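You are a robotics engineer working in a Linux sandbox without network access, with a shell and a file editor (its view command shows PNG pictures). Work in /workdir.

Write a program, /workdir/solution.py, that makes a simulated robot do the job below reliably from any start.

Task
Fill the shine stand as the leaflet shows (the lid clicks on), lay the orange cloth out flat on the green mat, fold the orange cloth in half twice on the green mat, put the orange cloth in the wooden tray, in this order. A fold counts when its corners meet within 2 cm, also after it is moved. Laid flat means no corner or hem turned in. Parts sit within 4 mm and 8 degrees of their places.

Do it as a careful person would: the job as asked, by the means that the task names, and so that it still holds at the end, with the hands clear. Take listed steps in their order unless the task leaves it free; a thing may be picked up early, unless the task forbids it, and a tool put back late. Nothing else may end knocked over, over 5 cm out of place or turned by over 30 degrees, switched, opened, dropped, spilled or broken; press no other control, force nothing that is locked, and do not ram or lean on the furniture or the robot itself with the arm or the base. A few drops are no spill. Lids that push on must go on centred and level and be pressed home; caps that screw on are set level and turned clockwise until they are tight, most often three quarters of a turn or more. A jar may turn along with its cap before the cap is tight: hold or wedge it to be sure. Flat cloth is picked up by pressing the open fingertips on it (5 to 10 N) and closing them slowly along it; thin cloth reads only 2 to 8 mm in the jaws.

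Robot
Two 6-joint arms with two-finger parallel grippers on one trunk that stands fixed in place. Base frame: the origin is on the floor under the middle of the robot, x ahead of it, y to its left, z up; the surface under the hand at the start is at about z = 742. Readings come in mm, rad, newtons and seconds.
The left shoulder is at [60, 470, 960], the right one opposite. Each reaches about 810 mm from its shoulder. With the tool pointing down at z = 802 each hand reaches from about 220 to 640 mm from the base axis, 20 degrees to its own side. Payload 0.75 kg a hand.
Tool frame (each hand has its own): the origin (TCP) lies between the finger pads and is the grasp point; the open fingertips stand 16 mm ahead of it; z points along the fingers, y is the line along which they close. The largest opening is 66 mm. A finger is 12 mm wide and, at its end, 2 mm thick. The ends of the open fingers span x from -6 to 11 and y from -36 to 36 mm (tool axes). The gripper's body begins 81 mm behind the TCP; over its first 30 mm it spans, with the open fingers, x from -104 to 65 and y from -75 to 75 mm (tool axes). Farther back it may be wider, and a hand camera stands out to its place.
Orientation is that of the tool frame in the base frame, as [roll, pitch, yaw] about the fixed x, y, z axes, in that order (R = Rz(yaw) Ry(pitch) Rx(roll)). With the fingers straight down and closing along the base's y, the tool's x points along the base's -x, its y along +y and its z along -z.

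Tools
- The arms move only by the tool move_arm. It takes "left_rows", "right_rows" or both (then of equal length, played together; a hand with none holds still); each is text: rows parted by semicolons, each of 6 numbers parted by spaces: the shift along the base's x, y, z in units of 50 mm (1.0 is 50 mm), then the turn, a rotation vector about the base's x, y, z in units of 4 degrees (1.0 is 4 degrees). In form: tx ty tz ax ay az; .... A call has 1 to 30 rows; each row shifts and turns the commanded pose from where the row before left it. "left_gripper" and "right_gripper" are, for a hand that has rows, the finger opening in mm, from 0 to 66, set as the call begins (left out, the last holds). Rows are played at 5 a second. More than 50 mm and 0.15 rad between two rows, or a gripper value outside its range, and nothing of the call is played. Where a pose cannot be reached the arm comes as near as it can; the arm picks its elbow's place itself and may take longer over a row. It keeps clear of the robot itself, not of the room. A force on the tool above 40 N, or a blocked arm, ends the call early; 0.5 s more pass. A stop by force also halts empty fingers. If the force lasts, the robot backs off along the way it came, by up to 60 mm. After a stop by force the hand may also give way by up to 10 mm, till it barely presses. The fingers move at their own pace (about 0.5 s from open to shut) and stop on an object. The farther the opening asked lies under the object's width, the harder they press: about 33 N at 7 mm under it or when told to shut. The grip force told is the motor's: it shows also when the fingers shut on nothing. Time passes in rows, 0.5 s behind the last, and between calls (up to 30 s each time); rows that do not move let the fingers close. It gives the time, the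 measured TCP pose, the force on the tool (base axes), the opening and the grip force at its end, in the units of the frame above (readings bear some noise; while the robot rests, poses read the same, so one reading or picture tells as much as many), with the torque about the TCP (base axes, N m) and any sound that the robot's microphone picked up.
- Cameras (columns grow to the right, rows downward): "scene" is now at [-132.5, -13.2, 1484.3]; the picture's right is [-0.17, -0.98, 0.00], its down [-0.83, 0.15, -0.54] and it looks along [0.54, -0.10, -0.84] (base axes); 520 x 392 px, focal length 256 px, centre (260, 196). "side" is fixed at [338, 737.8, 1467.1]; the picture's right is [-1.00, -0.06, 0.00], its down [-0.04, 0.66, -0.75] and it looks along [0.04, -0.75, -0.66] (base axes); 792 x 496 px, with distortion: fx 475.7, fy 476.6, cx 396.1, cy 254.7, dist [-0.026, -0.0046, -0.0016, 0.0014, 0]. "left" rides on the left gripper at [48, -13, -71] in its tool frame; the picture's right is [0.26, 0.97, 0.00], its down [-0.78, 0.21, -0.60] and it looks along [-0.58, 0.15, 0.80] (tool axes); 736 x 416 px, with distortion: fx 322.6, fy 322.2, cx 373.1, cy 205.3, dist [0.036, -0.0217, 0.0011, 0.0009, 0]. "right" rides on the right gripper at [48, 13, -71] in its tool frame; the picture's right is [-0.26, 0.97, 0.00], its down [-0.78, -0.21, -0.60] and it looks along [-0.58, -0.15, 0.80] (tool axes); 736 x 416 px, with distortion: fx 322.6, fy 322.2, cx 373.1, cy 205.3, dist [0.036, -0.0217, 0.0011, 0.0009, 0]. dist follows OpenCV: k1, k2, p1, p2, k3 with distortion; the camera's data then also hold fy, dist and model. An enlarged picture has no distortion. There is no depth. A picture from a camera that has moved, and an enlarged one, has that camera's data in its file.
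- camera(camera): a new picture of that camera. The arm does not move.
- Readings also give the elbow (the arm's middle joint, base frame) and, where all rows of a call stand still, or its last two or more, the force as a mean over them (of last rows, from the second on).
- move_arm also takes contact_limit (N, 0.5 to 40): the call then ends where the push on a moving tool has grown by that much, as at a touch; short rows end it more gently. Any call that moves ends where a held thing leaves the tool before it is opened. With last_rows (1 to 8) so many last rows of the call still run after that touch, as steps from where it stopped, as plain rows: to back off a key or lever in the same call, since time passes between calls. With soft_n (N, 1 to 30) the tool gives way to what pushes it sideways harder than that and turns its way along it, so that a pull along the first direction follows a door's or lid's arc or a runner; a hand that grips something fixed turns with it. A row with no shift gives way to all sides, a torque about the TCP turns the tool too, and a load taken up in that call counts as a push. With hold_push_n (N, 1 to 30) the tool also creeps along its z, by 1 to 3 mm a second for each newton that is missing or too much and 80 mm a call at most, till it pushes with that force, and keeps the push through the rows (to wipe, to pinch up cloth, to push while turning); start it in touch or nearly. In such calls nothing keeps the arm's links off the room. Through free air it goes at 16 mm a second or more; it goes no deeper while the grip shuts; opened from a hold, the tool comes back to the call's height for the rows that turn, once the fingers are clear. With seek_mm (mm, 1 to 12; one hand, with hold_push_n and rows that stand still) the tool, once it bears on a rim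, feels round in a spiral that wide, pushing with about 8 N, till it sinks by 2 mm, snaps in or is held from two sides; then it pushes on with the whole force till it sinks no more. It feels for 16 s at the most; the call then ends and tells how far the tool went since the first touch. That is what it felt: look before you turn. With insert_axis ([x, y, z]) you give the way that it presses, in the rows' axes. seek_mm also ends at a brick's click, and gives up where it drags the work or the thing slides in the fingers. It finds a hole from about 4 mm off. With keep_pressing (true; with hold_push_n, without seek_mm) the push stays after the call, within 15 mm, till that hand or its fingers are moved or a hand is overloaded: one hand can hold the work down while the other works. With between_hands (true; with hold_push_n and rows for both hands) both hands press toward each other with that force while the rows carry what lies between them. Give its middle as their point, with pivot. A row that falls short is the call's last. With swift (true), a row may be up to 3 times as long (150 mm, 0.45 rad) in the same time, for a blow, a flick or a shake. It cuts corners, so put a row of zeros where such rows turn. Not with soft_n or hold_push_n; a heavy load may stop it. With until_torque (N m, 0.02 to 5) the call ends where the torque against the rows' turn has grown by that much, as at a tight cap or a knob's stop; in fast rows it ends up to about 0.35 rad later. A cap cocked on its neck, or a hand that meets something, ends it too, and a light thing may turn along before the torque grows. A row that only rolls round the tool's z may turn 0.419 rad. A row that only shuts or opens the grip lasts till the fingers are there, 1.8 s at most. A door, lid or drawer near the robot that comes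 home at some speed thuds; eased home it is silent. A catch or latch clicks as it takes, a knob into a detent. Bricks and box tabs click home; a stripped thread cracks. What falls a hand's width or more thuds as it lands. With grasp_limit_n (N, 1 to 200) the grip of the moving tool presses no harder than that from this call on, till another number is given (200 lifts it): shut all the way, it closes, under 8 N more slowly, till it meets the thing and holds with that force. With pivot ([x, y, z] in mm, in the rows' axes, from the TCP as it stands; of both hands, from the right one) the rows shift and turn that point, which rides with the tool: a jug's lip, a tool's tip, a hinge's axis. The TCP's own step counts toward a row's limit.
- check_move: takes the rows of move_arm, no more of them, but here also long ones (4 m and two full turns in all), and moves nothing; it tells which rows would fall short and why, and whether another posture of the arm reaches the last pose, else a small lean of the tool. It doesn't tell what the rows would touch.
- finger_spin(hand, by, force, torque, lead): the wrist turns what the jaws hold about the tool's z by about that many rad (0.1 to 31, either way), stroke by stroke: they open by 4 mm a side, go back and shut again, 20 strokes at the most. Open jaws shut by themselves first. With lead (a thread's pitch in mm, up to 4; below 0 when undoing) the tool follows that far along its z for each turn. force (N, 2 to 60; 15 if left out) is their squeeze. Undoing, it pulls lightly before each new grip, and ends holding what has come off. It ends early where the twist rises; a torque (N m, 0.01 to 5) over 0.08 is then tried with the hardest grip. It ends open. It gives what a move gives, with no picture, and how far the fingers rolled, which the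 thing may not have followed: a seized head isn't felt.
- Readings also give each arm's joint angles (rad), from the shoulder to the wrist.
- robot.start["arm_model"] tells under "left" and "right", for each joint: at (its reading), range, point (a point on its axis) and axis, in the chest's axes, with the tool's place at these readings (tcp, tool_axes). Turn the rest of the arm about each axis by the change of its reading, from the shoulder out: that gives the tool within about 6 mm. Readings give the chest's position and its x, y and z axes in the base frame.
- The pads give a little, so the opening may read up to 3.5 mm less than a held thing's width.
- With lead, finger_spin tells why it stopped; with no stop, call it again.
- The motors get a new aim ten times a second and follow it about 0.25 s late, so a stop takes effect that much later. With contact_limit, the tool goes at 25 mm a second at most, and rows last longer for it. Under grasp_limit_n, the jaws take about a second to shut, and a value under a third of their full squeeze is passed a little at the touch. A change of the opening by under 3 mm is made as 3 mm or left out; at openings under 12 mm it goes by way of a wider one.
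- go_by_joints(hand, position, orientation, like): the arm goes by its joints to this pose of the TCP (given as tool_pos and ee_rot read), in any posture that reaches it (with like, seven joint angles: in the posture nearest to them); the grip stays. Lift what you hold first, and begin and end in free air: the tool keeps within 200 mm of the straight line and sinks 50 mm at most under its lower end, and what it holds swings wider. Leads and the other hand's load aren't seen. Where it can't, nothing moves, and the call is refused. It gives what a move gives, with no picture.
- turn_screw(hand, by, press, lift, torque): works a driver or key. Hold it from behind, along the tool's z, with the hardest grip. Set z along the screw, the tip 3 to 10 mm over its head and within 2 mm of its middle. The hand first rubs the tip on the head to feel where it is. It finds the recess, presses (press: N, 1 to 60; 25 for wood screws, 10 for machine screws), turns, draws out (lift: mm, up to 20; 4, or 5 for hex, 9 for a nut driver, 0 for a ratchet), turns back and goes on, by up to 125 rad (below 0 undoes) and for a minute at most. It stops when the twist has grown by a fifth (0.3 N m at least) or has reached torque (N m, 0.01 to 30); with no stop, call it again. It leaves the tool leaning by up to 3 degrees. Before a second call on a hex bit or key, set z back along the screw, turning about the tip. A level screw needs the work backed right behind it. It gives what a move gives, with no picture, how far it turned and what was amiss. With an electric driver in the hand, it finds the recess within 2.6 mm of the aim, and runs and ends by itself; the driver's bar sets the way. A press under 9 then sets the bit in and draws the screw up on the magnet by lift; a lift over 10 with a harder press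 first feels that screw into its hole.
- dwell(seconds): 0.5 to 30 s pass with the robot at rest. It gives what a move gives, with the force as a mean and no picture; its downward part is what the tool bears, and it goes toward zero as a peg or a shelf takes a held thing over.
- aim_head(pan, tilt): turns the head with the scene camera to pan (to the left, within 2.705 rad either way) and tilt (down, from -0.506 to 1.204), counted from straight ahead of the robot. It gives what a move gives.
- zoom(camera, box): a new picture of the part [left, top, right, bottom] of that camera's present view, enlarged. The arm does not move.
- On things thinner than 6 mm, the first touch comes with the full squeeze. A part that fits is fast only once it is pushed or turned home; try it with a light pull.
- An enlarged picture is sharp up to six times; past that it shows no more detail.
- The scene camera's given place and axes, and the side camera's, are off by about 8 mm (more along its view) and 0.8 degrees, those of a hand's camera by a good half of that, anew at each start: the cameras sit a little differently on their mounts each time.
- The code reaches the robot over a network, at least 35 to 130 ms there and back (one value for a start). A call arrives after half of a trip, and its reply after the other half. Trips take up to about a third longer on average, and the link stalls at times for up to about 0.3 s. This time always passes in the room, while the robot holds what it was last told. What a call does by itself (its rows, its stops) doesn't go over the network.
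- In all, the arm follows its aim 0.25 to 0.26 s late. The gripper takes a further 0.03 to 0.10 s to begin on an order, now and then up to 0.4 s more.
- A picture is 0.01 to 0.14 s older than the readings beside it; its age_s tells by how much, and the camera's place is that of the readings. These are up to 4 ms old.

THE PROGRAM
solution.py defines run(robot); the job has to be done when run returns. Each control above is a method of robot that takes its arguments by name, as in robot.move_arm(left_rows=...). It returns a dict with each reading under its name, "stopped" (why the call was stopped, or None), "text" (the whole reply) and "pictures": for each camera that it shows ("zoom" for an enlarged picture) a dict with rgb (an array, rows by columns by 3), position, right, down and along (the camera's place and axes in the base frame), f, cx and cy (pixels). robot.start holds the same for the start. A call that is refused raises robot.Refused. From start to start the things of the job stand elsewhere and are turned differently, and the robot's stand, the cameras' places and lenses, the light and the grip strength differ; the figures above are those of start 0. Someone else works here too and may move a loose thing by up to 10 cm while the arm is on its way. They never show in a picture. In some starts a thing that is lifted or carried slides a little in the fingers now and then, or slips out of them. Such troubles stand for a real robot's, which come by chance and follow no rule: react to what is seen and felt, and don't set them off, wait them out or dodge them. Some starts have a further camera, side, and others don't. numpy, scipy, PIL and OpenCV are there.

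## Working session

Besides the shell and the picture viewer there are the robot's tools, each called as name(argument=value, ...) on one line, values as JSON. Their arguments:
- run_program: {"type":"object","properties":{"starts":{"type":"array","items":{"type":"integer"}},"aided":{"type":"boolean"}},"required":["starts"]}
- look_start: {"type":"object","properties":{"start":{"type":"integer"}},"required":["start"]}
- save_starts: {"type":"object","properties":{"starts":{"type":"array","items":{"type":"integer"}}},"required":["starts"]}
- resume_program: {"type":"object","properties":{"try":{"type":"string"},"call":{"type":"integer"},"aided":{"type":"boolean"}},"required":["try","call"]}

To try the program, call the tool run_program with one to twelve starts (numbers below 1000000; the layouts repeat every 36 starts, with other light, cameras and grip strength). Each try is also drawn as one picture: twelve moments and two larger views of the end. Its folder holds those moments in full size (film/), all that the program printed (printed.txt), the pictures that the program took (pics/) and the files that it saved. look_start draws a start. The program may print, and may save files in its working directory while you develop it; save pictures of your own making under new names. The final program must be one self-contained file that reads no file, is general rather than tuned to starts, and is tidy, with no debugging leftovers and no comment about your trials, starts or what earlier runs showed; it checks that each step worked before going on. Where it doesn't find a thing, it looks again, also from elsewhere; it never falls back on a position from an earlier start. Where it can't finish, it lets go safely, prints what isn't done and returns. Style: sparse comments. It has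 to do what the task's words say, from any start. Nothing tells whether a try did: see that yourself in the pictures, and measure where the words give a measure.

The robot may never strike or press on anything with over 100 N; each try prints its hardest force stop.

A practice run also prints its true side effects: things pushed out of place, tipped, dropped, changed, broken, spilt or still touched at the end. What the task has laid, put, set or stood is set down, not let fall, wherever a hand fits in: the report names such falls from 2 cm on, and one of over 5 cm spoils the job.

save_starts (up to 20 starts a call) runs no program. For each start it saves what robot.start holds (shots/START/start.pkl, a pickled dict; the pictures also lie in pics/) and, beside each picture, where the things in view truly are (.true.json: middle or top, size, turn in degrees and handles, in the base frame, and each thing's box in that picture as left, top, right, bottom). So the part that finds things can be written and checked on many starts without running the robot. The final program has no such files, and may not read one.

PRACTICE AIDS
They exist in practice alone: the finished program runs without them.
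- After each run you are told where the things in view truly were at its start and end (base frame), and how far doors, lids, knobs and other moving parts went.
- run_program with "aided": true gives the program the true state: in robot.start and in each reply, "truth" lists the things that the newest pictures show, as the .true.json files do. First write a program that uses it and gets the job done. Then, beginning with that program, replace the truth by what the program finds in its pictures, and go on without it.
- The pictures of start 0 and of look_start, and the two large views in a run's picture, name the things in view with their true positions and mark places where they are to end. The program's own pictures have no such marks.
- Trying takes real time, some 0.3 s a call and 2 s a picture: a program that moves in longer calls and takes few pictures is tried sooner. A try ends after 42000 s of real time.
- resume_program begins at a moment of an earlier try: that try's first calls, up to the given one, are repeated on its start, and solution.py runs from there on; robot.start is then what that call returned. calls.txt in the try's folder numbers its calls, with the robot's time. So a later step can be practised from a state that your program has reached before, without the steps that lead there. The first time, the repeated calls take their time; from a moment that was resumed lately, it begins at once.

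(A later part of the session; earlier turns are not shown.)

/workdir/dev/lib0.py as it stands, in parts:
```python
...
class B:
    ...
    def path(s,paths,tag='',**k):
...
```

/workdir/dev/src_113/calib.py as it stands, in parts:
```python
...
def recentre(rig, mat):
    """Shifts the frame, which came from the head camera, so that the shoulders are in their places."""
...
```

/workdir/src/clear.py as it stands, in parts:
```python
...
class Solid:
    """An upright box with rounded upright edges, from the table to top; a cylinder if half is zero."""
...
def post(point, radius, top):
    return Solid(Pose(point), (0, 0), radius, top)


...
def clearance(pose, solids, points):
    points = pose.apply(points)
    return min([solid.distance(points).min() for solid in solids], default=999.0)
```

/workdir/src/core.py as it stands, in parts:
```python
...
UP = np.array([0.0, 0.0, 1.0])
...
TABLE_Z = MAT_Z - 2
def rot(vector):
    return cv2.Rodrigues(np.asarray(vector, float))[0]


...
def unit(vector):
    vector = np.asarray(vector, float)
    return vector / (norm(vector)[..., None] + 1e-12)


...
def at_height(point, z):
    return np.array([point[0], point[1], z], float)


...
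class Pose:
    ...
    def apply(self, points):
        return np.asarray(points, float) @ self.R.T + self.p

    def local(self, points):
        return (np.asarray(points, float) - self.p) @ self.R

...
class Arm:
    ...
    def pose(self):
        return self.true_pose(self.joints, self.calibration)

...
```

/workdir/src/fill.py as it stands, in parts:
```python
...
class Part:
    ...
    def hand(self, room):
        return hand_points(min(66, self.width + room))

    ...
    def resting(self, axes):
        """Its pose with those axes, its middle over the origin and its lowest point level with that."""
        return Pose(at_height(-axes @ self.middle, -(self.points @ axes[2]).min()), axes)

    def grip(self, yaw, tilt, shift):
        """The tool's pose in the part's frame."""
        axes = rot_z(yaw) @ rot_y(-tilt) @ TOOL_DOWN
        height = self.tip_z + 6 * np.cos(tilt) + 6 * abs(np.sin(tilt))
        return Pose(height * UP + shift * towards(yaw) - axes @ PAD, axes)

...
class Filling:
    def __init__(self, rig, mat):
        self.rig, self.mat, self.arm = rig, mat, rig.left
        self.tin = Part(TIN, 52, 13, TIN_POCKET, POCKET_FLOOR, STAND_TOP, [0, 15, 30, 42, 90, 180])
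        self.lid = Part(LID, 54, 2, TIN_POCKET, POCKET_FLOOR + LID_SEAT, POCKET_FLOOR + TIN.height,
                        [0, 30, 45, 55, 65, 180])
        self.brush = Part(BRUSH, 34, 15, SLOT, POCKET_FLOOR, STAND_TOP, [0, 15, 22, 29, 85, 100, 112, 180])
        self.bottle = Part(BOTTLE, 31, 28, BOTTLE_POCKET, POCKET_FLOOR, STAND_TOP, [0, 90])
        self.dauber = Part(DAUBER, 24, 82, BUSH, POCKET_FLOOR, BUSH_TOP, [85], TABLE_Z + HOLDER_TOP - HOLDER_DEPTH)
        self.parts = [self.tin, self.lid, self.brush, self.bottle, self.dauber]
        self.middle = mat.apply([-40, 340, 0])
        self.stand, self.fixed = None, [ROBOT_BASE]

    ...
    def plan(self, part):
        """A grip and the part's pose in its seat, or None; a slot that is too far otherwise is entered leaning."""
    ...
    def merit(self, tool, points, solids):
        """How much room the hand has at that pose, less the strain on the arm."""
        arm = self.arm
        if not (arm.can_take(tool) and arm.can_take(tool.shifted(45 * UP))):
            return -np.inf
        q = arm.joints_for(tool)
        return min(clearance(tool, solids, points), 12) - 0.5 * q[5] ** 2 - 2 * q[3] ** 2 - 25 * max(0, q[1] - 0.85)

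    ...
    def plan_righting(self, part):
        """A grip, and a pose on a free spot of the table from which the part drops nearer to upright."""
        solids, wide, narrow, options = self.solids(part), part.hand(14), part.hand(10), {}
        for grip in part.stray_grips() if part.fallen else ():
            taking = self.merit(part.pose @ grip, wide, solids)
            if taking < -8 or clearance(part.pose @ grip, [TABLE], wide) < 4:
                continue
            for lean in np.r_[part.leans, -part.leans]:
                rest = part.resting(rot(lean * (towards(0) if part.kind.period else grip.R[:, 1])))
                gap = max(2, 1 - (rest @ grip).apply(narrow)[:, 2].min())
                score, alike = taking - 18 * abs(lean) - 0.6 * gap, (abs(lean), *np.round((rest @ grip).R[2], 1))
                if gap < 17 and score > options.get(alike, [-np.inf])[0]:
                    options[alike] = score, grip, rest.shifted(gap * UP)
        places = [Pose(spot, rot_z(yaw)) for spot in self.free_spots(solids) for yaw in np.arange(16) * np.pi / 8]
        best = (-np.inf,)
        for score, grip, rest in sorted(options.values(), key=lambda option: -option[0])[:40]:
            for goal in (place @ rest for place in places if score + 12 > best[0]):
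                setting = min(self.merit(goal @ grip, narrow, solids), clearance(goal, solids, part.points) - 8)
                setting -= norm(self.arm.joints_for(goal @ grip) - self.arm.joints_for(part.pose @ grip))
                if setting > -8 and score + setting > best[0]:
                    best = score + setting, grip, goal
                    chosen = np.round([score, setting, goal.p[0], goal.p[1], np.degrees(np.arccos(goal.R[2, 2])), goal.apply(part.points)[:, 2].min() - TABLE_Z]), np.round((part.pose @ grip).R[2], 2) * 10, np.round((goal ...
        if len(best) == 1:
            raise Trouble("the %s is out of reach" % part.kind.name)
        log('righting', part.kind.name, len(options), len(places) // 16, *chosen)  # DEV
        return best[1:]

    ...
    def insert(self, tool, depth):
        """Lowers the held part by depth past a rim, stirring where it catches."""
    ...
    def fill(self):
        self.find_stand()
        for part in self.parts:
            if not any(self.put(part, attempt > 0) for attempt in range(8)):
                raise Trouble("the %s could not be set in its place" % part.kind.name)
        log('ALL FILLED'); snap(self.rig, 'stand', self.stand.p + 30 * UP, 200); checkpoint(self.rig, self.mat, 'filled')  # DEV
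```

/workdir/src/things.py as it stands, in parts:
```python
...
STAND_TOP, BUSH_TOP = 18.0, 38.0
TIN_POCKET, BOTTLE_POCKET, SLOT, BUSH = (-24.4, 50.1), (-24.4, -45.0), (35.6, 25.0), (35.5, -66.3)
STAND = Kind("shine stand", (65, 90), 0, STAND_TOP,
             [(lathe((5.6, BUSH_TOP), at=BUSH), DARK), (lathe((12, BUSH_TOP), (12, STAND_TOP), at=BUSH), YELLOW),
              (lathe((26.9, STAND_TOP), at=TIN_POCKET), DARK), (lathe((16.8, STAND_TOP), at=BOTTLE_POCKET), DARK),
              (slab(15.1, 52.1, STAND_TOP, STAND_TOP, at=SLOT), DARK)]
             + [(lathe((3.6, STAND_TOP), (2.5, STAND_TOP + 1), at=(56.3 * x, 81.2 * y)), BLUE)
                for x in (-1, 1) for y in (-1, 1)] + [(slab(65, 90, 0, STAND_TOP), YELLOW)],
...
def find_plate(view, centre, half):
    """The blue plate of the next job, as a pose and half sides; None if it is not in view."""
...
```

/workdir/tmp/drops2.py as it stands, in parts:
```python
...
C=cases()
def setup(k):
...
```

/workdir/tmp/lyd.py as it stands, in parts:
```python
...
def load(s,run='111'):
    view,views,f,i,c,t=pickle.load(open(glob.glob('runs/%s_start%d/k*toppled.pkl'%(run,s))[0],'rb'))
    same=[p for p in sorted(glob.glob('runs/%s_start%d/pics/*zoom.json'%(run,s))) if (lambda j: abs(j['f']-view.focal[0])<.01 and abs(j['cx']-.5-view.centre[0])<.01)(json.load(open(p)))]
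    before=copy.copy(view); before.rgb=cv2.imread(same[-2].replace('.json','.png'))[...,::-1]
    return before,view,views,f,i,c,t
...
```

```bash
cd /workdir && cat tmp/drops4.py dev/stub_drop.py dev/stub_topple2.py dev/full.py; ls dev
```

```text
import sys; sys.path.insert(0,'/workdir/tmp')
from drops2 import *
def plan(k):
    s,i,before,view,close,p,tilt,stand,mat=C[k]
    rig,ex=pickle.load(open('/workdir/cache/%s.pkl'%s,'rb')); recentre(rig,ex['mat'])
    f,part=setup(k); f.arm=rig.left; f.rig=rig; out=[]
    fill.log=lambda *a,**k: out.append(' '.join(map(str,a)))
    if not os.path.exists('/workdir/tmp/fit%d.pkl'%k): return ''
    part.pose=pickle.load(open('/workdir/tmp/fit%d.pkl'%k,'rb'))[0]
    f.fixed+=[Solid(stand,STAND.half,0,TABLE_Z+STAND_TOP),post(stand.apply(at_height(BUSH,0)),12,TABLE_Z+BUSH_TOP),Solid(mat@Pose([-90,430,0]),(20,20),0,TABLE_Z+30)]
    plate=find_plate(before,f.middle,(300,400))
    if plate: f.fixed+=[Solid(*plate,1,TABLE_Z+9),Solid(plate[0],plate[1]-15,0,TABLE_Z+28)]
    t0=time.time()
    try: f.plan(part) or f.plan_righting(part)
    except Trouble as e: out.append(str(e))
    return '%2d s%-2s t%-3d %.0fs '%(k,s,tilt,time.time()-t0)+' | '.join(o for o in out if not o.startswith('lean'))
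if __name__=='__main__':
    for r in Pool(2).imap(plan,[int(a) for a in sys.argv[1:]] or range(len(C))): print(r,flush=True)
import sys; sys.path.insert(0,'/workdir/src')
from fill import *
# Practice only: lets go of a part somewhere on its normal way, to rehearse what follows such a slip.
def drop(f,part,rs,edge):
    rig,arm=f.rig,f.arm
    for _ in range(4):
        taken=f.take(part)
        if taken: break
        f.withdraw(part.rise)
    else: raise Trouble('not taken')
    grip,goal=taken; rig.move({arm:[arm.aim.shifted(12*UP)]},step=8,free=False)
    points=np.r_[hand_points(part.width),grip.local(part.points)]; solids=f.solids(part)
    goal=(goal@grip).shifted((part.depth+12)*UP)
    for lift in range(0,160,8):
        height=max(arm.aim.p[2],goal.p[2])+lift
        ends=[arm.eased(Pose(at_height(p.p,height),p.R),10) for p in (arm.aim,goal)]
        way=arm.line(*ends,24)
        if min(clearance(p,solids,points) for p in way)>9: break
    def overlap(p):
        q=(p@grip.inverse()).apply(part.points)
        return max(np.mean(S.covers(q)) for S in solids[1:] if S.top<q[:,2].min())
    w=np.array([1+edge*(0.08<overlap(p)<0.6) for p in way],float); k=rs.choice(len(way),p=w/w.sum())
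    rig.move({arm:[ends[0],way[k]]},step=30,rest=2); rig.move({arm:[arm.aim]},grip=66,rest=4,free=False)
    rig.move({arm:[arm.eased(arm.aim.shifted(part.rise*UP),6)]},step=12,rest=3,free=False); f.withdraw(20)
    return k,overlap(way[k]),(way[k]@grip.inverse()).p[2]-TABLE_Z
def run(robot):
    rig,mat=begin(robot); f=Filling(rig,mat); f.find_stand(); n=start_no(); rs=np.random.RandomState(n+SEED)
    for part in f.parts[:3]:
        if part is f.lid and not ok: continue
        try:
            for i in range(3):
                how=drop(f,part,rs,8); name=part.kind.name.split()[-1]
                view=f.head_view(f.middle+20*UP,330); t=rig.robot.truth[NAMES[part.kind.name]]
                log('DROPPED',name,i,'call',len(rig.robot.calls),np.round(how,1),np.array(t['centre'])-TM[0],t['tilt'])
                cv2.imwrite('v_%s%d.png'%(name,i),view.rgb[...,::-1])
                if abs(t['tilt'])>8:
                    p=mat.apply(np.array(t['centre'])-TM[0])
                    keep('drop '+name,part.seen_in,view,f.close_views(p),part.stood,p,t,f.stand,mat); checkpoint(rig,mat,'%s%d'%(name,i))
                    break
            ok=any(f.put(part) for _ in range(5)); log('RESULT',part.kind.name,ok)
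        except Trouble as e: ok=False; log('RESULT',part.kind.name,e); f.withdraw(20)
    snap(rig,'stand',f.stand.p+30*UP,260)
    away(rig)
SEED=0
import sys; sys.path.insert(0,'/workdir/src')
from fill import *
# Practice only: lets go of the bottle or the dauber on the way, to rehearse what follows such a slip.
def topple(f,part,seed):
    rig,arm=f.rig,f.arm; rs=np.random.RandomState(seed)
    for _ in range(4):
        taken=f.take(part)
        if taken: break
        f.withdraw(part.rise)
    grip,goal=taken; rig.move({arm:[arm.aim.shifted((36 if part is f.dauber else 12)*UP)]},step=8,free=False)
    points=np.r_[hand_points(part.width),grip.local(part.points)]; share=rs.uniform(.15,1)
    for _ in range(200):
        p=part.pose.p+(goal.p-part.pose.p)*share; floor=TABLE_Z+(18 if f.fixed[1].covers(p) else 0)
        P=Pose(at_height(p,floor+16),rot((0.5 if part is f.bottle else .15)*towards(rs.uniform(0,6.3)))@(arm.aim@grip.inverse()).R)
        if arm.can_take(P@grip) and arm.can_take((P@grip).shifted(40*UP)) and clearance(P@grip,f.solids(part),points)>5: break
        share=np.clip(share+rs.uniform(-.06,.06),0,1)
    f.travel(P@grip,points,f.solids(part)); rig.move({arm:[arm.aim]},grip=66,rest=4,free=False)
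    rig.move({arm:[arm.eased(arm.aim.shifted(part.rise*UP),6)]},step=12,rest=3,free=False); f.withdraw(20)
def run(robot):
    rig,mat=begin(robot); f=Filling(rig,mat); f.find_stand(); n=start_no(); part=f.parts[3+n%2]
    for p in f.parts[:3+n%2]: any(f.put(p) for _ in range(5))
    topple(f,part,n)
    view=f.head_view(f.middle+20*UP,330); t=rig.robot.truth[NAMES[part.kind.name]]
    log('TOPPLED',part.kind.name,t['centre'],t['tilt']); cv2.imwrite('v_dropped.png',view.rgb[...,::-1])
    try: log('RESULT',any(f.put(part) for _ in range(5)))
    except Trouble as e: log('RESULT',e)
    snap(rig,'stand',f.stand.p+30*UP,260); t=rig.robot.truth.get(NAMES[part.kind.name])
    if t: log('RESULT end',np.array(t['centre'])-TM[0],t['tilt'])
    away(rig)
import sys; sys.path.insert(0,'/workdir/src')
import main
V={}
def run(robot):
    main.P.update(V.get(main.start_no(),{})); main.run(robot)
__pycache__
a1.py
a2.py
a3.py
a4.py
a5.py
a6.py
a7.py
a8.py
a9.py
ab.py
ab2.py
ab3.py
ab4.py
ab5.py
ab6.py
ab7.py
build.py
carve.py
chk.py
cloth_064.py
cloth_066.py
cloth_069.py
cloth_070.py
cloth_071.py
cloth_072.py
cloth_073.py
cloth_074.py
cloth_076.py
cloth_077.py
cloth_078.py
cloth_079.py
cloth_085.py
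cloth_101.py
cloth_d2.py
cloth_flip.py
cloth_m2.py
cloth_pre_tidy.py
clothvis_076.py
colors.py
core_076.py
data.py
daub.py
dauber_fit.py
dry.py
ed.py
edge3d.py
f1b.py
f1c.py
f1check.py
fill019.py
fill024.py
fill_101.py
flatfeat.py
full.py
full_cloth.py
gain.py
gain2.py
grid.py
judge097.py
kin.py
lib0.py
light.py
lint.py
logs.sh
loss.py
mont.py
offcal.py
oldexp
pair_old.py
pat.py
rake.py
reach1.py
reach2.py
rep.py
res_stow.py
show.sh
solution_075.py
solution_098.py
solution_106.py
solution_113.py
src_098
src_106
src_113
stages.py
stub_bush.py
stub_drop.py
stub_jam.py
stub_topple.py
stub_topple2.py
sum.sh
survey017.py
t_br.py
t_cal.py
t_col.py
t_dim.py
t_dim2.py
t_f.py
t_f1.py
t_k.py
t_low.py
t_pair.py
t_s.py
trace.py
tray016.py
vis.py
```

```bash
cd /workdir && export OMP_NUM_THREADS=1 && nproc && cat tmp/drops2.py && time python3 tmp/drops4.py
```

```text
1
import sys; sys.path.insert(0,'/workdir/tmp')
from drops import *
from multiprocessing import Pool
import os
cv2.setNumThreads(1)
C=cases()
def setup(k):
    s,i,before,view,close,p,tilt,stand,mat=C[k]
    fill.log=lambda *a,**k:0; fill.keep=lambda *a:0; fill.ptruth=lambda *a:''
    f=Filling(R,mat); f.stand=stand; part=f.parts[i]
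    for q in f.parts[:i]: q.pose=q.pose or (f.goal(q))
    for q in f.parts[i:]: f.locate(q,before,(260,280))
    for q in f.parts[i+1:]: f.locate(q,view,(260,280))
    f.close_views=lambda p: close
    return f,part
def one(k):
    s,i,before,view,close,p,tilt,stand,mat=C[k]
    f,part=setup(k); f.fits=[]; t0=time.time()
    ok=f.locate_fallen(part,view,False)
    def err(q): return '%s a%.0f'%(I(q.apply(part.middle)-p),np.degrees(np.arccos(np.clip(q.R[2,2],-1,1))))
    fits=sorted(f.fits,key=lambda x:-x[0]); shown=[]
    for x in fits:
        if all(y[2].R[:,2]@x[2].R[:,2]<.97 or norm(y[2].p-x[2].p)>5 for y in shown): shown.append(x)
    if fits: pickle.dump((fits[0][2],[q.pose for q in f.parts]),open('/workdir/tmp/fit%d.pkl'%k,'wb'))
    return '%2d s%-2s %-8s t%-3d %s %.0fs '%(k,s,part.kind.name,tilt,ok,time.time()-t0)+' | '.join('%.0f %.2f %s'%(x[0],x[1],err(x[2])) for x in shown[:3])
if __name__=='__main__':
    for r in Pool(2).imap(one,[int(a) for a in sys.argv[1:]] or range(len(C))): print(r,flush=True)
 0 s0  t180 1s righting brush 5 5 [-46.  11. 318. 183. 180.   2.] [ 1.9  0.5 -9.8] [ 2.1  0.  -9.8]
 1 s1  t180 3s righting wax tin 24 14 [-36.   9. 254. 150.  90.   2.] [-8.  -0.1 -6. ] [ 5.9 -0.  -8.1]
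 2 s1  t19  0s plan brush [14. 12. 11. 12. -8.]
 3 s10 t90  1s plan wax tin [-7. -1.  6.  0. 56.]
 4 s10 t180 1s righting brush 3 5 [-46.  12. 315. 147. 180.   2.] [ 0.9 -0.6 -9.9] [ 1.  -0.  -9.9]
 5 s11 t90  1s plan wax tin [ -0.   7.   4.   0. -48.]
 6 s11 t90  1s righting brush 73 1 [ -1.   0. 326. 159.  29.   6.] [ -0.9   0.3 -10. ] [-0.5 -8.7 -4.8]
 7 s14 t180 2s righting wax tin 8 13 [-61.  11. 263. 243. 180.   2.] [ 3.2  0.1 -9.5] [ 3.1 -0.  -9.5]
 8 s2  t44  1s plan wax tin [ 12.  11.  11.   0. -28.]
 9 s2  t180 1s the tin lid is out of reach
10 s2  t78  2s righting brush 63 5 [ -1.   6. 322. 162.  29.   5.] [ 0.3 -1.7 -9.8] [-0.  -8.7 -4.8]
11 s3  t50  1s plan wax tin [11.  9. 12.  0. 16.]
12 s3  t78  1s righting brush 57 1 [-13.   6. 322. 177.  29.   5.] [-0.1  3.9 -9.2] [ 0.   8.7 -4.8]
13 s4  t90  3s righting wax tin 43 15 [ -5.  10. 295. 217.  42.   2.] [-0.1 -2.1 -9.8] [ 7.4  0.  -6.7]
14 s4  t22  1s the brush is out of reach
15 s6  t14  1s plan wax tin [10.  8. 12.  0. 16.]
16 s6  t180 3s righting tin lid 13 13 [-46.  11. 480. 371. 180.   2.] [ 2.1  0.  -9.8] [ 2.1 -0.  -9.8]
17 s6  t180 1s righting brush 7 1 [-46.  11. 320. 151. 180.   2.] [ 2.7  0.4 -9.6] [ 3.1  0.  -9.5]
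18 s7  t180 1s the wax tin is out of reach
19 s8  t34  1s plan wax tin [  6.   8.   8.   0. -40.]
20 s8  t180 1s righting tin lid 10 1 [-60.  10. 299.  54. 180.   2.] [-2.2  0.1 -9.7] [-2.1  0.  -9.8]
21 s8  t78  1s righting brush 53 4 [-15.   2. 324.  60.  29.   5.] [ 0.1 -3.6 -9.3] [-0.  -8.7 -4.8]
22 s9  t180 1s righting wax tin 1 2 [-66.  12. 292. 157. 180.   2.] [  0.5   0.1 -10. ] [ 2.1 -0.  -9.8]
23 s9  t90  1s righting brush 87 1 [ -2.   1. 327. 162.  29.   6.] [ -0.9   0.2 -10. ] [-0.5 -8.7 -4.8]
24 s0  t89  1s plan bottle [ 4.  8.  8.  0. 48.]
25 s1  t85  2s righting dauber 10 10 [-16.  12. 344. 160.  85.   2.] [ 6.  0. -8.] [ 5.7  0.  -8.2]
26 s10 t89  1s plan bottle [-7.  0.  5.  0. 64.]
27 s2  t91  1s plan bottle [ 2.  8.  7.  0. 56.]
28 s3  t99  1s plan dauber [ -6.   2.   5.   0. -72.]
29 s4  t90  1s plan bottle [-1.  8.  5.  0. 64.]
30 s5  t85  1s plan dauber [12. 12. 11.  0. 28.]
31 s6  t90  1s plan bottle [-8. -2.  8.  0. 48.]
32 s7  t85  1s plan dauber [ -2.   4.   7.   0. -64.]
33 s8  t90  0s plan bottle [-4.  7.  3.  0. 64.]
34 s9  t100 1s plan dauber [-13.  -1.  -2.   0.  80.]
real	0m27.098s
user	0m52.245s
sys	0m0.575s
```

```bash
cd /workdir && cat src/devlib.py; cat src/pair.py
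```

```text
import os,pickle,time,sys
from core import *
np.set_printoptions(precision=1,suppress=True,linewidth=190)
class Proxy:
    "records every call, for offline work"
    def __init__(s,robot): s._r=robot; s.start=robot.start; s.Refused=robot.Refused; s.calls=[]; s.truth={t['name']:t for t in robot.start.get('truth',[])}
    def __getattr__(s,n):
        f=getattr(s._r,n)
        def g(**k):
            try: r=f(**k)
            except s.Refused as e: log('REFUSED',len(s.calls),n,e); raise
            s.calls.append((n,k,r))
            if r.get('pictures'): s.truth.update({t['name']:t for t in r.get('truth',[])})
            if r['stopped']: log('STOPPED',len(s.calls),r['stopped'])
            if not r.get('pictures'):
                for l in r['text'].split('\n'):
                    if not l.startswith(('t:','left_','right_','left joints','right joints','chest','head pan','stops so far')) and l.strip() and l!=r['stopped']: log('TEXT',len(s.calls),l[:200])
            return r
        return g
_f=None
def log(*a,**k):
    global _f
    if _f is None: _f=open('log.txt','w')
    print(*a,file=_f,flush=True,**k)
def save_state(rig,name,**extra):
    r=rig.robot; rig.robot=None
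    pickle.dump((rig,extra),open(name+'.pkl','wb')); rig.robot=r; log('state',name,'at call',len(r.calls))
def load_state(robot,path):
    rig,extra=pickle.load(open(path,'rb')); rig.robot=robot; rig.snaps=0; return rig,extra
def cloth_truth(rig,mat,tag=''):
    v=rig.head_view(mat.p-[25,0,0],310); t=rig.robot.truth['orange cloth']; c=np.array(t['own_corners'])
    log(tag,len(rig.robot.calls),'cloth',(c-at_height(mat.p,0)).astype(int).tolist(),t['lies_open'],t['top_z'],'sides',norm(c-np.roll(c,-1,0)))
    return c
def peek(rig,p,r=150):
    if 'side' not in SIDE: return
    v=SIDE['side']; c=v.project(p); h=r*v.scale(p)*np.array([1,.63])
    rig.robot.zoom(camera='side',box=[float(x) for x in np.r_[c-h,c+h]])
SIDE={}
def side_init(rig):
    try: SIDE['side']=View(rig.robot.camera(camera='side')['pictures']['side'])
    except Exception as e: log('no side',e)
S6=[1,1,1,57,57,57]
def st(rig,tag,*arms):
    log(tag,len(rig.robot.calls),*['%s %.1f %.1f %.1f F%d %d %d o%.1f'%(a.side[0],*a.aim.twist_to(a.pose)[:3],*a.force.round(),a.opening) for a in arms or rig.arms])
def begin(robot):
    from calib import find_mat,calibrate_hands
    robot=Proxy(robot); rig=Rig(robot); path='/workdir/cache/%d.pkl'%start_no()
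    if os.path.exists(path):
        old,ex=pickle.load(open(path,'rb')); mat,tm=ex['mat'],ex['true_mat']; rig.head=old.head
        for a,b in zip(rig.arms,old.arms): a.calibration=b.calibration; a.lead=b.lead
        for arm in rig.arms: rig.jump(arm,arm.home)
        rig.take(robot.aim_head(pan=-0.06,tilt=0.88)); rig.take(robot.dwell(seconds=.5))
        from calib import fit_grid
        rig.head=rig.head.placed(fit_grid(rig.head_view(mat.p-[25,0,0],310),mat,(8,4,2))[0].pose)
    else:
        for arm in rig.arms: rig.jump(arm,arm.home)
        mat=find_mat(rig); tm=np.array(robot.truth['green mat']['top'])
        calibrate_hands(rig,mat); rig.park(); save_state(rig,'cal',mat=mat,true_mat=tm)
    from calib import recentre
    mat=recentre(rig,mat); side_init(rig); TM.append(tm)
    return rig,mat
TM=[]
def resume(robot,path):
    rig,ex=load_state(Proxy(robot),'/workdir/runs/'+path+'.pkl'); TM.append(ex['true_mat']); side_init(rig); return rig,ex['mat']
def checkpoint(rig,mat,name): save_state(rig,name,mat=mat,true_mat=TM[0])
def start_no(): return int(os.getcwd().split('start')[-1].split('_')[0])
def ctruth(rig,tag=''):
    t=rig.robot.truth.get('orange cloth')
    if not t or not TM: return
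    c=np.array(t['own_corners'])-TM[0]
    log(tag,len(rig.robot.calls),'TRUE',c.astype(int).tolist(),t['lies_open'],t['top_z'],'sides',norm(c-np.roll(c,-1,0)))
    return c
NAMES={'wax tin':'small wax tin','tin lid':'blue tin lid','bottle':'white lotion bottle','dauber':'dauber','brush':'red shine brush'}
def ptruth(rig,mat,kind,pose):
    t=rig.robot.truth.get(NAMES[kind.name])
    if not t or not TM: return ''
    return 'TRUE %.1f %.1f %.1f t%d'%(*(mat.apply(np.array(t['centre'])-TM[0])-pose.apply([0,0,kind.height/2])),t['tilt'])
KEPT=[]
def keep(name,*a):
    KEPT.append(name); pickle.dump(a,open('k%02d %s.pkl'%(len(KEPT),name),'wb'))

_play=Rig.play
def _checked(self,paths,**k):
    from clear import hand_points,Solid
    from scipy.spatial import cKDTree
    P=hand_points(40); B=Solid(Pose([-120,0,0]),(300,700),0,870); n=len(next(iter(paths.values()))); gap=body=stand=999
    for i in list(range(0,n,2))+[n-1]:
        a,b=[(paths[x][i] if x in paths else x.aim).apply(P) for x in self.arms]
        gap=min(gap,cKDTree(a).query(b[::2],distance_upper_bound=60)[0].min()); body=min(body,B.distance(a).min(),B.distance(b).min())
        if VS or self.obstacles: stand=min(stand,*[S.distance(np.r_[a,b]).min() for S in VS or self.obstacles])
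    for a,ps in paths.items():
        q4=min(abs(a.joints_for(p)[4]) for p in ps); sp=max(norm(p.p-p.R[:,2]*HAND-a.shoulder-a.calibration[12:]) for p in ps)
        if q4<.2 or sp>598: log('TEXT sing',len(self.robot.calls),a.side,'q4 %.2f span %.0f'%(q4,sp),[(f.function,f.lineno) for f in __import__('inspect').stack() if f.function not in('go','carry','move','_checked','settle')][:2])
    if gap<1 or body<0 or stand<20: log('TEXT close',len(self.robot.calls),'gap %.0f body %.0f stand %.0f'%(gap,body,stand))
    return _play(self,paths,**k)
Rig.play=_checked
def spread(c,n):
    if c is None: return ''
    d=c[:,None]-c[None]
    if n==1: d=np.array([c[3]-c[0],c[2]-c[1]])
    return 'xy %.0f 3d %.0f'%(norm(d[...,:2]).max(),norm(d).max())+(' %s'%d.astype(int).tolist() if n==1 else '')
def snap(rig,name,point,radius):
    v=rig.head_view(point,radius); cv2.imwrite('v_%s.png'%name,v.rgb[...,::-1]); return v
def sidesnap(rig,name,p,r):
    if 'side' not in SIDE: return
    v=SIDE['side']; c=v.project(p); h=r*v.scale(p)*np.array([1,.63])
    cv2.imwrite('v_%s.png'%name,rig.robot.zoom(camera='side',box=[float(x) for x in np.r_[c-h,c+h]])['pictures']['zoom']['rgb'][...,::-1])

def true_corners(f): return f.mat.apply(np.array(f.rig.robot.truth['orange cloth']['own_corners'])-TM[0])
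def I(v): return str(np.round(v).astype(int).tolist()).replace(' ','')
def note(f,name,shape,F,pts=()):
    cv2.imwrite('v_%s.png'%name,shape.view.rgb[...,::-1]); c=true_corners(f); keep(name,shape.view,f.mat,F,c)
    log('NOTE',name,'FL,FR,NR,NL',I(F.local(c)),'seen',I(F.local(pts)[:,:2]) if len(pts) else '')

VS=[]
def virtual_stand(mat):
    from things import BOTTLE_POCKET,BUSH,TIN_POCKET,SLOT
    from clear import Solid,post
    S=mat@Pose([25.5,325,0])
    VS[:]=[Solid(S,(65,90),0,758),post(S.apply([*BOTTLE_POCKET,0]),16,818),post(S.apply([*BUSH,0]),13,854),post(S.apply([*TIN_POCKET,0]),27,782),Solid(S@Pose([*SLOT,0]),(17,55),0,780)]
def again(f,step,s):
    from cloth import Mishap
    for k in range(3):
        try: return step(s)
        except Mishap as e:
            log('TROUBLE',step.__name__,e)
            if 'pinch' not in str(e) and 'moved' not in str(e): raise
            f.rig.move({a:[a.aim.shifted(-UP*15*(a.opening<15))] for a in f.rig.arms},step=10)
            f.rig.move({a:[a.aim.shifted(UP*110)] for a in f.rig.arms},grip=40,step=15); f.rig.park(); s=f.see()
    raise Trouble('gave up')

def away(rig):
    "fewer things in view at the end"
    rig.robot.aim_head(pan=-2.6,tilt=-.4)
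    if min(a.opening for a in rig.arms)>15: rig.move({a:[a.tool(a.shoulder+[420,0,330],0,1.5)] for a in rig.arms})
Arm.cocked=False; Rig.obstacles=[]

def report(f,step,s):
    name=dict(spread='flat0',flatten='flat',fold_once='fold1',fold_again='fold2',stow='tray').get(step,step); c=true_corners(f)
    note(f,name,s,f.place if name=='fold2' else f.mat)
    if 'flat' in name: log('RESULT flat',f.rig.robot.truth['orange cloth']['lies_open'],I(norm(c-np.roll(c,-1,0))))
    if name=='fold1': log('RESULT f1',spread(c,1))
    if name=='fold2': log('RESULT f2',spread(c,2),I(f.place.local(c)))
    if name=='pat': log('RESULT pat',spread(c,2))
    if name=='face': log('RESULT face',spread(c,2))
    if name=='tray': log('RESULT stow',spread(c,2),I(f.mat.local(c)))
    else: checkpoint(f.rig,f.mat,name)
from core import *
from clear import *

# ---------------------------------------------------------------- two hands on one hem

TILTS, ROLLS = np.radians(np.arange(-78, 79, 2.0)), np.radians(np.arange(-78, 79, 2.0))


def lean_costs(arm, tip, frame, side, tilt, roll):
    """For each tilt along the hem, the cost of the best lean across it with which the arm reaches tip."""
    tilts, rolls = np.meshgrid(TILTS, ROLLS, indexing="ij")
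    back = np.stack([np.cos(tilts) * np.sin(rolls), np.sin(tilts), np.cos(tilts) * np.cos(rolls)], -1) @ frame.R.T
    excess = arm.overreach(tip + (HAND + FINGERTIP[2]) * back, -back)
    level = 400 if tip[2] < MAT_Z + 8 else 1
    weights = (1, level) if side % 2 else (level, 1)
    cost = weights[0] * (tilts - tilt) ** 2 + weights[1] * (rolls - roll) ** 2 + 10 * excess
    return cost.min(1), ROLLS[cost.argmin(1)]


def finger_pose(frame, tip, side, tilt, roll):
    """The tool with its fingertips at tip and its bracket turned by side right angles from the frame's x."""
    axes = frame.R @ rot_y(roll) @ rot([-tilt, 0, 0]) @ rot_z(side * np.pi / 2) @ TOOL_DOWN
    return Pose(tip - axes @ FINGERTIP + 6 * abs(axes[2, 0]) * UP, axes)


def hand_at(arm, frame, spot, side, roll=0.0, tilt=0.0):
    tip = frame.apply(spot)
    costs, rolls = lean_costs(arm, tip, frame, side, tilt, roll)
    return finger_pose(frame, tip, side, TILTS[costs.argmin()], rolls[costs.argmin()])


def hands_at(arms, frame, spots, roll=0.0, sides=(1, -1), tilts=(0, 0)):
    """Poses for the hands on the frame's +y and -y side, leaning no more than reach and room ask."""
    tips = frame.apply(spots)
    height = tips[:, 2].min() - MAT_Z
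    (first, rolls_a), (second, rolls_b) = (lean_costs(arm, tip, frame, side, tilt, roll)
                                           for arm, tip, side, tilt in zip(arms, tips, sides, tilts))
    a, b = np.meshgrid(TILTS, TILTS, indexing="ij")
    room = norm(tips[0] - tips[1]) * np.cos((a + b) / 2) + np.where(a > b, 90, 220) * (a - b) - 146
    room -= 45 * (sides[0] == sides[1])
    grazing = np.maximum(np.maximum(a, -b) - 0.55 - height / 150, 0)
    i, j = np.unravel_index((first[:, None] + second + 0.02 * np.maximum(-room, 0) + 50 * grazing).argmin(), a.shape)
    return {arms[0]: finger_pose(frame, tips[0], sides[0], TILTS[i], rolls_a[i]),
            arms[1]: finger_pose(frame, tips[1], sides[1], TILTS[j], rolls_b[j])}
```

```bash
cd /workdir && export OMP_NUM_THREADS=1 && cat > tmp/drops5.py <<'EOF'
import sys; sys.path.insert(0,'/workdir/tmp')
from drops2 import *
def prep(k):
    s,i,before,view,close,p,tilt,stand,mat=C[k]
    rig,ex=pickle.load(open('/workdir/cache/%s.pkl'%s,'rb')); recentre(rig,ex['mat'])
    f,part=setup(k); f.arm=rig.left; f.rig=rig
    part.pose=pickle.load(open('/workdir/tmp/fit%d.pkl'%k,'rb'))[0]
    f.fixed+=[Solid(stand,STAND.half,0,TABLE_Z+STAND_TOP),post(stand.apply(at_height(BUSH,0)),12,TABLE_Z+BUSH_TOP),Solid(mat@Pose([-90,430,0]),(20,20),0,TABLE_Z+30)]
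    plate=find_plate(before,f.middle,(300,400))
    if plate: f.fixed+=[Solid(*plate,1,TABLE_Z+9),Solid(plate[0],plate[1]-15,0,TABLE_Z+28)]
    return f,part
if __name__=='__main__':
    ims=[]
    for k in 9,14:
        f,part=prep(k); print(k,f.stand.local(part.pose.p),np.round(part.pose.R*100))
        solids=f.solids(part)
        for tilt in (0,16,-16,28,-28):
            g=[part.pose@part.grip(t,np.radians(tilt),0) for t in part.turns]
            m=[f.merit(x,part.hand(14),solids) for x in g]; j=np.argmax(m)
            print(tilt,round(m[j]),[round(clearance(g[j],[S],part.hand(14))) for S in solids])
        ims.append(cv2.resize(C[k][3].rgb,(780,588)))
    cv2.imwrite('/workdir/tmp/v.png',np.hstack(ims)[...,::-1])
EOF
python3 tmp/drops5.py
```

```text
9 [-39.9 157.8   7.8] [[ 100.   -0.    4.]
 [   0. -100.   -0.]
 [   4.    0. -100.]]Traceback (most recent call last):
  File "/workdir/tmp/drops5.py", line 20, in <module>
    print(tilt,round(m[j]),[round(clearance(g[j],[S],part.hand(14))) for S in solids])
               ~~~~~^^^^^^
OverflowError: cannot convert float infinity to integer
```

View /workdir/tmp/v.png

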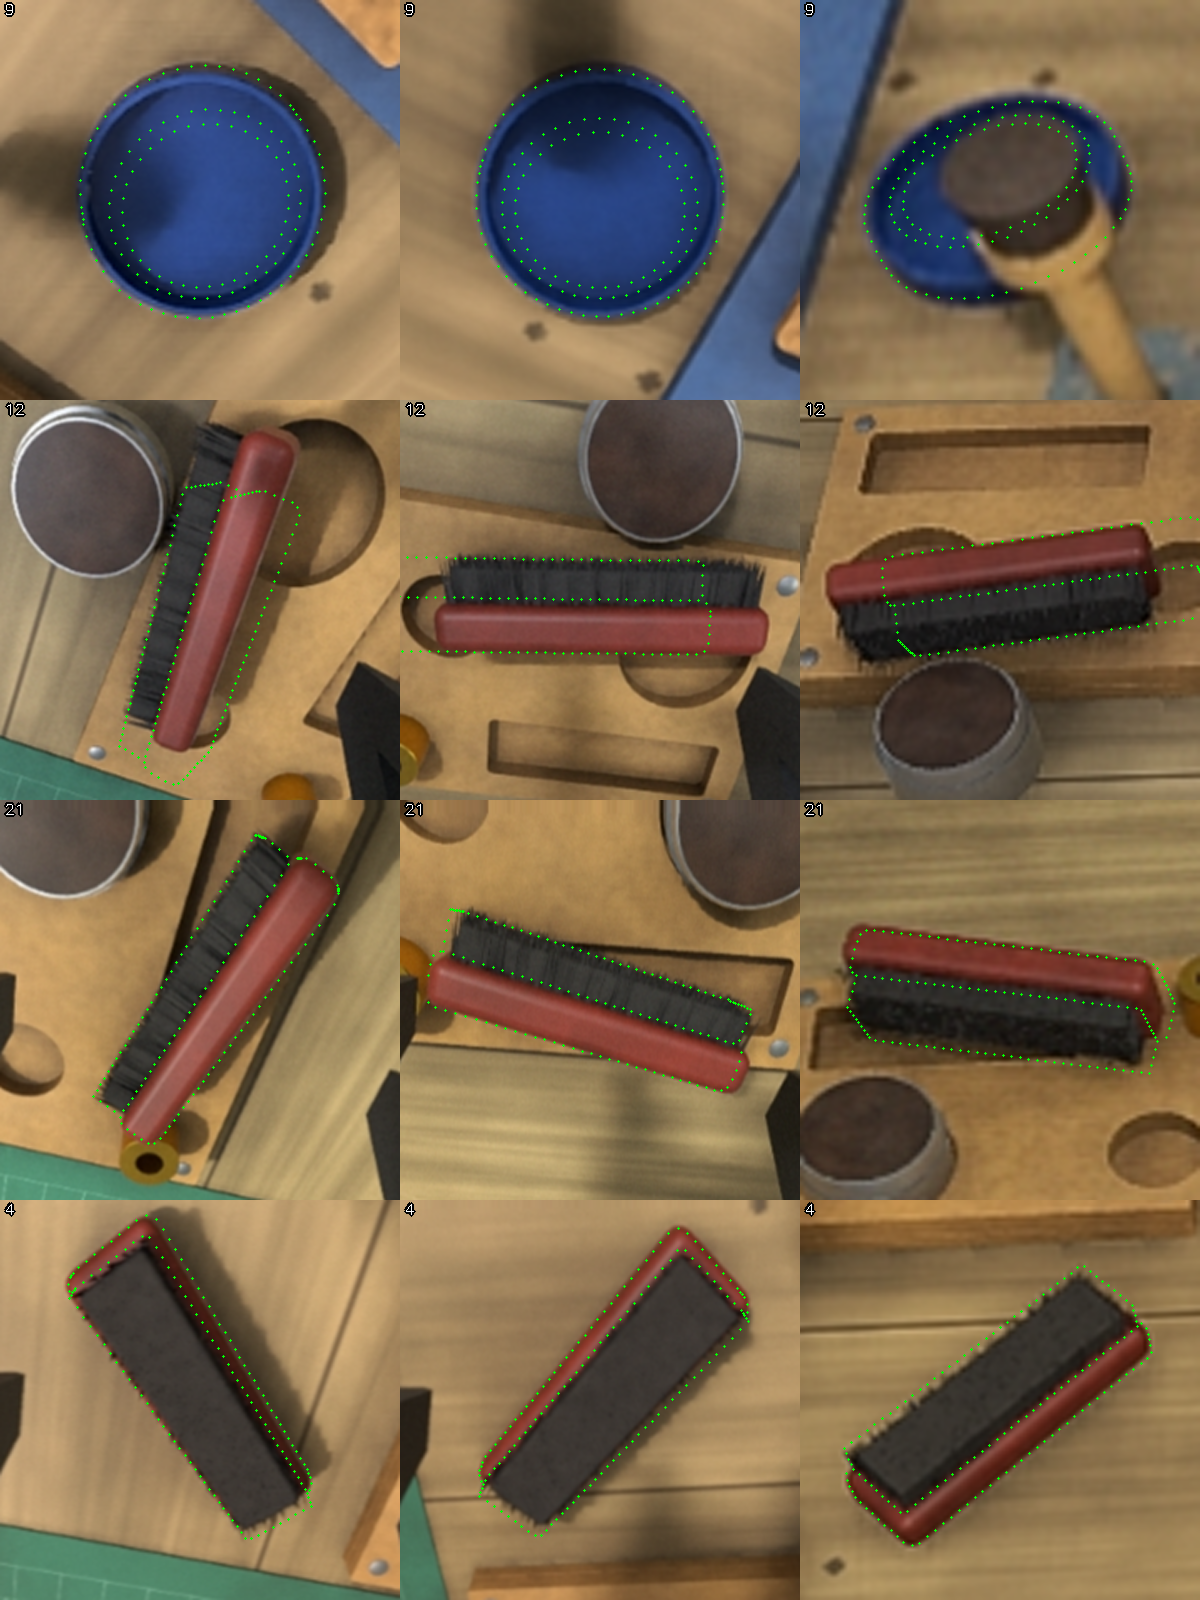

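```bash
cd /workdir && export OMP_NUM_THREADS=1 && sed -i 's/round(m\[j\])/np.round(m[j])/' tmp/drops5.py && python3 tmp/drops5.py
```

```text
9 [-39.9 157.8   7.8] [[ 100.   -0.    4.]
 [   0. -100.   -0.]
 [   4.    0. -100.]]
0 -inf [194, -8, 142, 8, -40, -24, 6, 50, 80, 15]
16 -inf [224, -8, 137, 8, -40, -24, 6, 61, 110, 15]
-16 -inf [153, -9, 150, -13, -40, -24, 6, 46, 41, -6]
28 -inf [251, -8, 136, 9, -40, -24, 6, 75, 137, 23]
-28 -inf [127, -9, 157, -16, -40, -24, 12, 46, 18, -10]
14 [31.7 25.1 12.5] [[  1. -92.  38.]
 [100.   1.  -2.]
 [  1.  39.  92.]]
0 -inf [346, -2, 67, 119, 132, 139, 15, 14, 217, 119]
16 -inf [343, -2, 72, 116, 109, 117, 15, 13, 212, 108]
-16 -inf [340, -2, 57, 122, 158, 164, 17, 15, 222, 129]
28 -inf [339, -2, 72, 112, 95, 102, 14, 12, 207, 99]
-28 -inf [335, -3, 38, 123, 161, 177, 18, 16, 225, 136]
```

View /workdir/tmp/v.png

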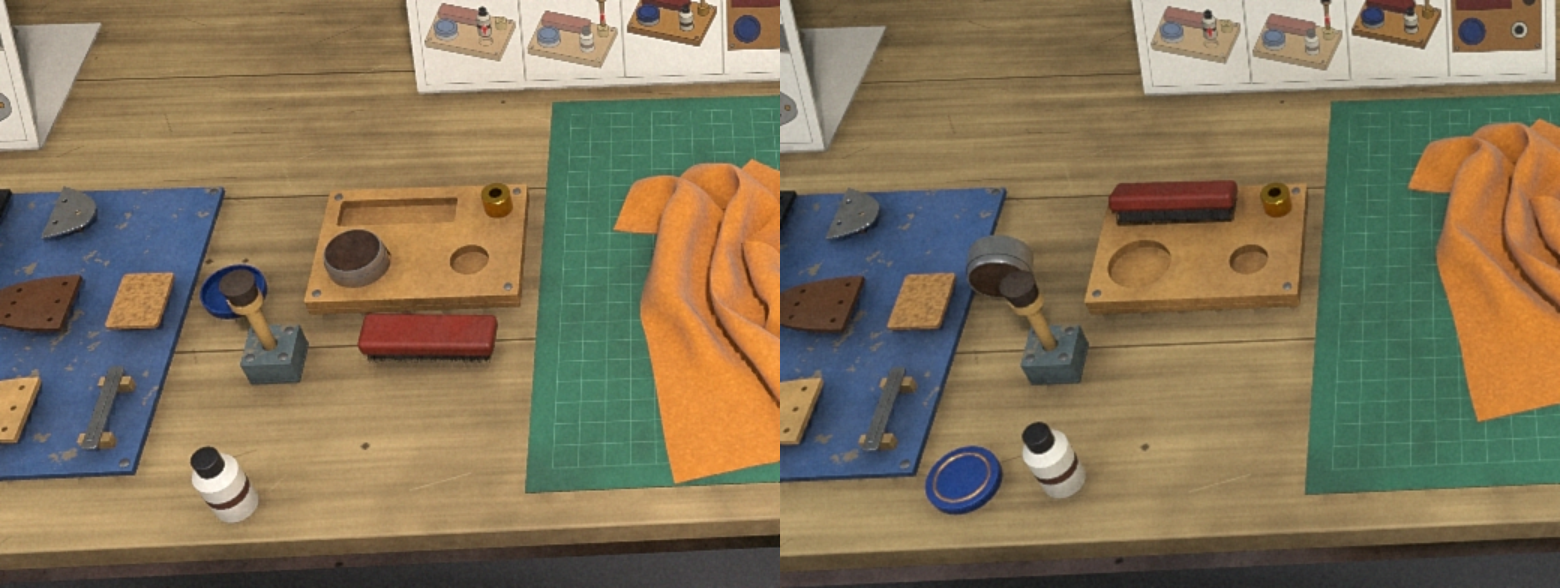

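```bash
cd /workdir && export OMP_NUM_THREADS=1 && sed -i 's/if gap < 17 and score/if gap < 29 and score/' src/fill.py && python3 tmp/drops4.py 0 1 4 7 16 17 20 22 6 10 13 25
```

```text
 0 s0  t180 1s righting brush 11 5 [-35.   7. 328. 163. 112.  19.] [ -0.2   0.5 -10. ] [ 0.  -9.3 -3.7]
 1 s1  t180 3s righting wax tin 26 14 [-36.   9. 254. 150.  90.   2.] [-8.  -0.1 -6. ] [ 5.9 -0.  -8.1]
 4 s10 t180 1s righting brush 5 5 [-35.   7. 325. 157. 112.  19.] [ -0.1  -0.6 -10. ] [-0.  -9.3 -3.7]
 7 s14 t180 2s righting wax tin 9 13 [-61.  11. 263. 243. 180.   2.] [ 3.2  0.1 -9.5] [ 3.1 -0.  -9.5]
16 s6  t180 3s righting tin lid 14 13 [-46.  11. 480. 371. 180.   2.] [ 2.1  0.  -9.8] [ 2.1 -0.  -9.8]
17 s6  t180 1s righting brush 13 1 [-36.   3. 330. 161. 112.  19.] [ -0.4   0.4 -10. ] [-0.   9.3 -3.7]
20 s8  t180 1s righting tin lid 10 1 [-60.  10. 299.  54. 180.   2.] [-2.2  0.1 -9.7] [-2.1  0.  -9.8]
22 s9  t180 1s righting wax tin 2 2 [-66.  12. 292. 157. 180.   2.] [  0.5   0.1 -10. ] [ 2.1 -0.  -9.8]
 6 s11 t90  1s righting brush 84 1 [ -1.   0. 326. 159.  29.   6.] [ -0.9   0.3 -10. ] [-0.5 -8.7 -4.8]
10 s2  t78  2s righting brush 73 5 [ -1.   6. 322. 162.  29.   5.] [ 0.3 -1.7 -9.8] [-0.  -8.7 -4.8]
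13 s4  t90  3s righting wax tin 55 15 [ -5.  10. 295. 217.  42.   2.] [-0.1 -2.1 -9.8] [ 7.4  0.  -6.7]
25 s1  t85  2s righting dauber 10 10 [-16.  12. 344. 160.  85.   2.] [ 6.  0. -8.] [ 5.7  0.  -8.2]
```

```bash
cd /workdir && export OMP_NUM_THREADS=1 && sed -i 's/\[0, 30, 45, 55, 65, 180\])/[0, 30, 45, 55, 65, 71, 180])/' src/fill.py && python3 tmp/drops4.py 16 20; sed -i 's/gap < 29/gap < 99/' src/fill.py;  python3 tmp/drops4.py 16 20; sed -i 's/gap < 99/gap < 29/' src/fill.py
```

```text
16 s6  t180 3s righting tin lid 16 13 [-46.  11. 480. 371. 180.   2.] [ 2.1  0.  -9.8] [ 2.1 -0.  -9.8]
20 s8  t180 1s righting tin lid 11 1 [-60.  10. 299.  54. 180.   2.] [-2.2  0.1 -9.7] [-2.1  0.  -9.8]
16 s6  t180 5s righting tin lid 41 13 [-46.  11. 480. 371. 180.   2.] [ 2.1  0.  -9.8] [ 2.1 -0.  -9.8]
20 s8  t180 1s righting tin lid 30 1 [-60.  10. 299.  54. 180.   2.] [-2.2  0.1 -9.7] [-2.1  0.  -9.8]
```

```bash
cd /workdir && export OMP_NUM_THREADS=1 && cat > tmp/drops6.py <<'EOF'
from drops5 import *
for k in map(int,sys.argv[1:]):
    f,part=prep(k); fill.log=lambda *a,**kw: print('  ',*a); print(k)
    for n in range(4):
        try:
            if f.plan(part): break
            grip,goal=f.plan_righting(part)
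        except Trouble as e: print(e); break
        lean=np.degrees(np.arccos(np.clip(goal.R[2,2],-1,1)))
        to=0 if lean<75 else 180 if lean>170 else 90
        ax=unit(np.cross(UP,goal.R[:,2])); R=rot(ax*np.radians(to-lean))@goal.R
        part.pose=Pose(at_height(goal.apply(part.middle),TABLE_Z))@part.resting(R)
EOF
cd tmp && python3 drops6.py 16 20 7 22 0 4 17 1 13 25
```

```text
16
   righting tin lid 16 13 [-46.  11. 480. 371. 180.   2.] [ 2.1  0.  -9.8] [ 2.1 -0.  -9.8]
   righting tin lid 19 13 [-33.  -1. 377. 147.  71.  15.] [ 5.9  0.  -8.1] [-9.6  0.  -2.9]
   plan tin lid [ 8. 12.  5.  0.  0.]
   lean 0
20
   righting tin lid 11 1 [-60.  10. 299.  54. 180.   2.] [-2.2  0.1 -9.7] [-2.1  0.  -9.8]
   righting tin lid 20 1 [-46.  12. 299.  54. 180.   2.] [ 1.   0.  -9.9] [ 1.   0.  -9.9]
   righting tin lid 20 1 [-46.  12. 299.  54. 180.   2.] [ 1.  -0.  -9.9] [ 1.   0.  -9.9]
   righting tin lid 20 1 [-46.  12. 299.  54. 180.   2.] [ 1.  -0.  -9.9] [ 1.   0.  -9.9]
7
   righting wax tin 9 13 [-61.  11. 263. 243. 180.   2.] [ 3.2  0.1 -9.5] [ 3.1 -0.  -9.5]
   righting wax tin 24 13 [-18.  -3. 263. 229.  90.   2.] [ 5.  -0.  -8.7] [-8.7  0.  -5. ]
   plan wax tin [-4.  1.  8.  0. 48.]
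   lean 0
22
   righting wax tin 2 2 [-66.  12. 292. 157. 180.   2.] [  0.5   0.1 -10. ] [ 2.1 -0.  -9.8]
   righting wax tin 24 2 [-22.   8. 292. 342.  90.   2.] [-6.7 -0.  -7.4] [ 7.4  0.  -6.7]
   plan wax tin [ -6.  -1.   6.   0. -48.]
   lean 0
0
   righting brush 11 5 [-35.   7. 328. 163. 112.  19.] [ -0.2   0.5 -10. ] [ 0.  -9.3 -3.7]
   righting brush 41 5 [ -0.   6. 323. 158.  29.   5.] [ -0.   0. -10.] [ 0.  -8.7 -4.8]
   plan brush [11. 12.  7. 12.  0.]
   lean 0
4
   righting brush 5 5 [-35.   7. 325. 157. 112.  19.] [ -0.1  -0.6 -10. ] [-0.  -9.3 -3.7]
   righting brush 49 5 [ -0.   6. 320. 152.  29.   5.] [  0.   0. -10.] [-0.  -8.7 -4.8]
   plan brush [12. 12.  8. 12.  0.]
   lean 0
17
   righting brush 13 1 [-36.   3. 330. 161. 112.  19.] [ -0.4   0.4 -10. ] [-0.   9.3 -3.7]
   righting brush 41 1 [ -1.  -1. 325. 156.  29.   6.] [-1.   0.  -9.9] [-0.5 -8.7 -4.8]
   plan brush [12. 12.  9. 12.  0.]
   lean 0
1
   righting wax tin 26 14 [-36.   9. 254. 150.  90.   2.] [-8.  -0.1 -6. ] [ 5.9 -0.  -8.1]
   righting wax tin 36 14 [ -8.   9. 250. 163.  30.   2.] [-1.8 -5.  -8.5] [ 7.4  0.  -6.7]
   plan wax tin [15. 11. 12.  0. -8.]
   lean 0
13
   righting wax tin 55 15 [ -5.  10. 295. 217.  42.   2.] [-0.1 -2.1 -9.8] [ 7.4  0.  -6.7]
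   plan wax tin [17. 12. 12.  0.  0.]
   lean 0
25
   righting dauber 10 10 [-16.  12. 344. 160.  85.   2.] [ 6.  0. -8.] [ 5.7  0.  -8.2]
   righting dauber 17 10 [-16.  12. 344. 180.  85.   2.] [ 2.1  0.  -9.8] [ 2.9 -0.  -9.6]
   righting dauber 17 10 [-16.  12. 344. 180.  85.   2.] [ 1.  -0.  -9.9] [ 1.9 -0.  -9.8]
   righting dauber 17 10 [-16.  12. 344. 180.  85.   2.] [ 1.  -0.  -9.9] [ 1.9 -0.  -9.8]
```

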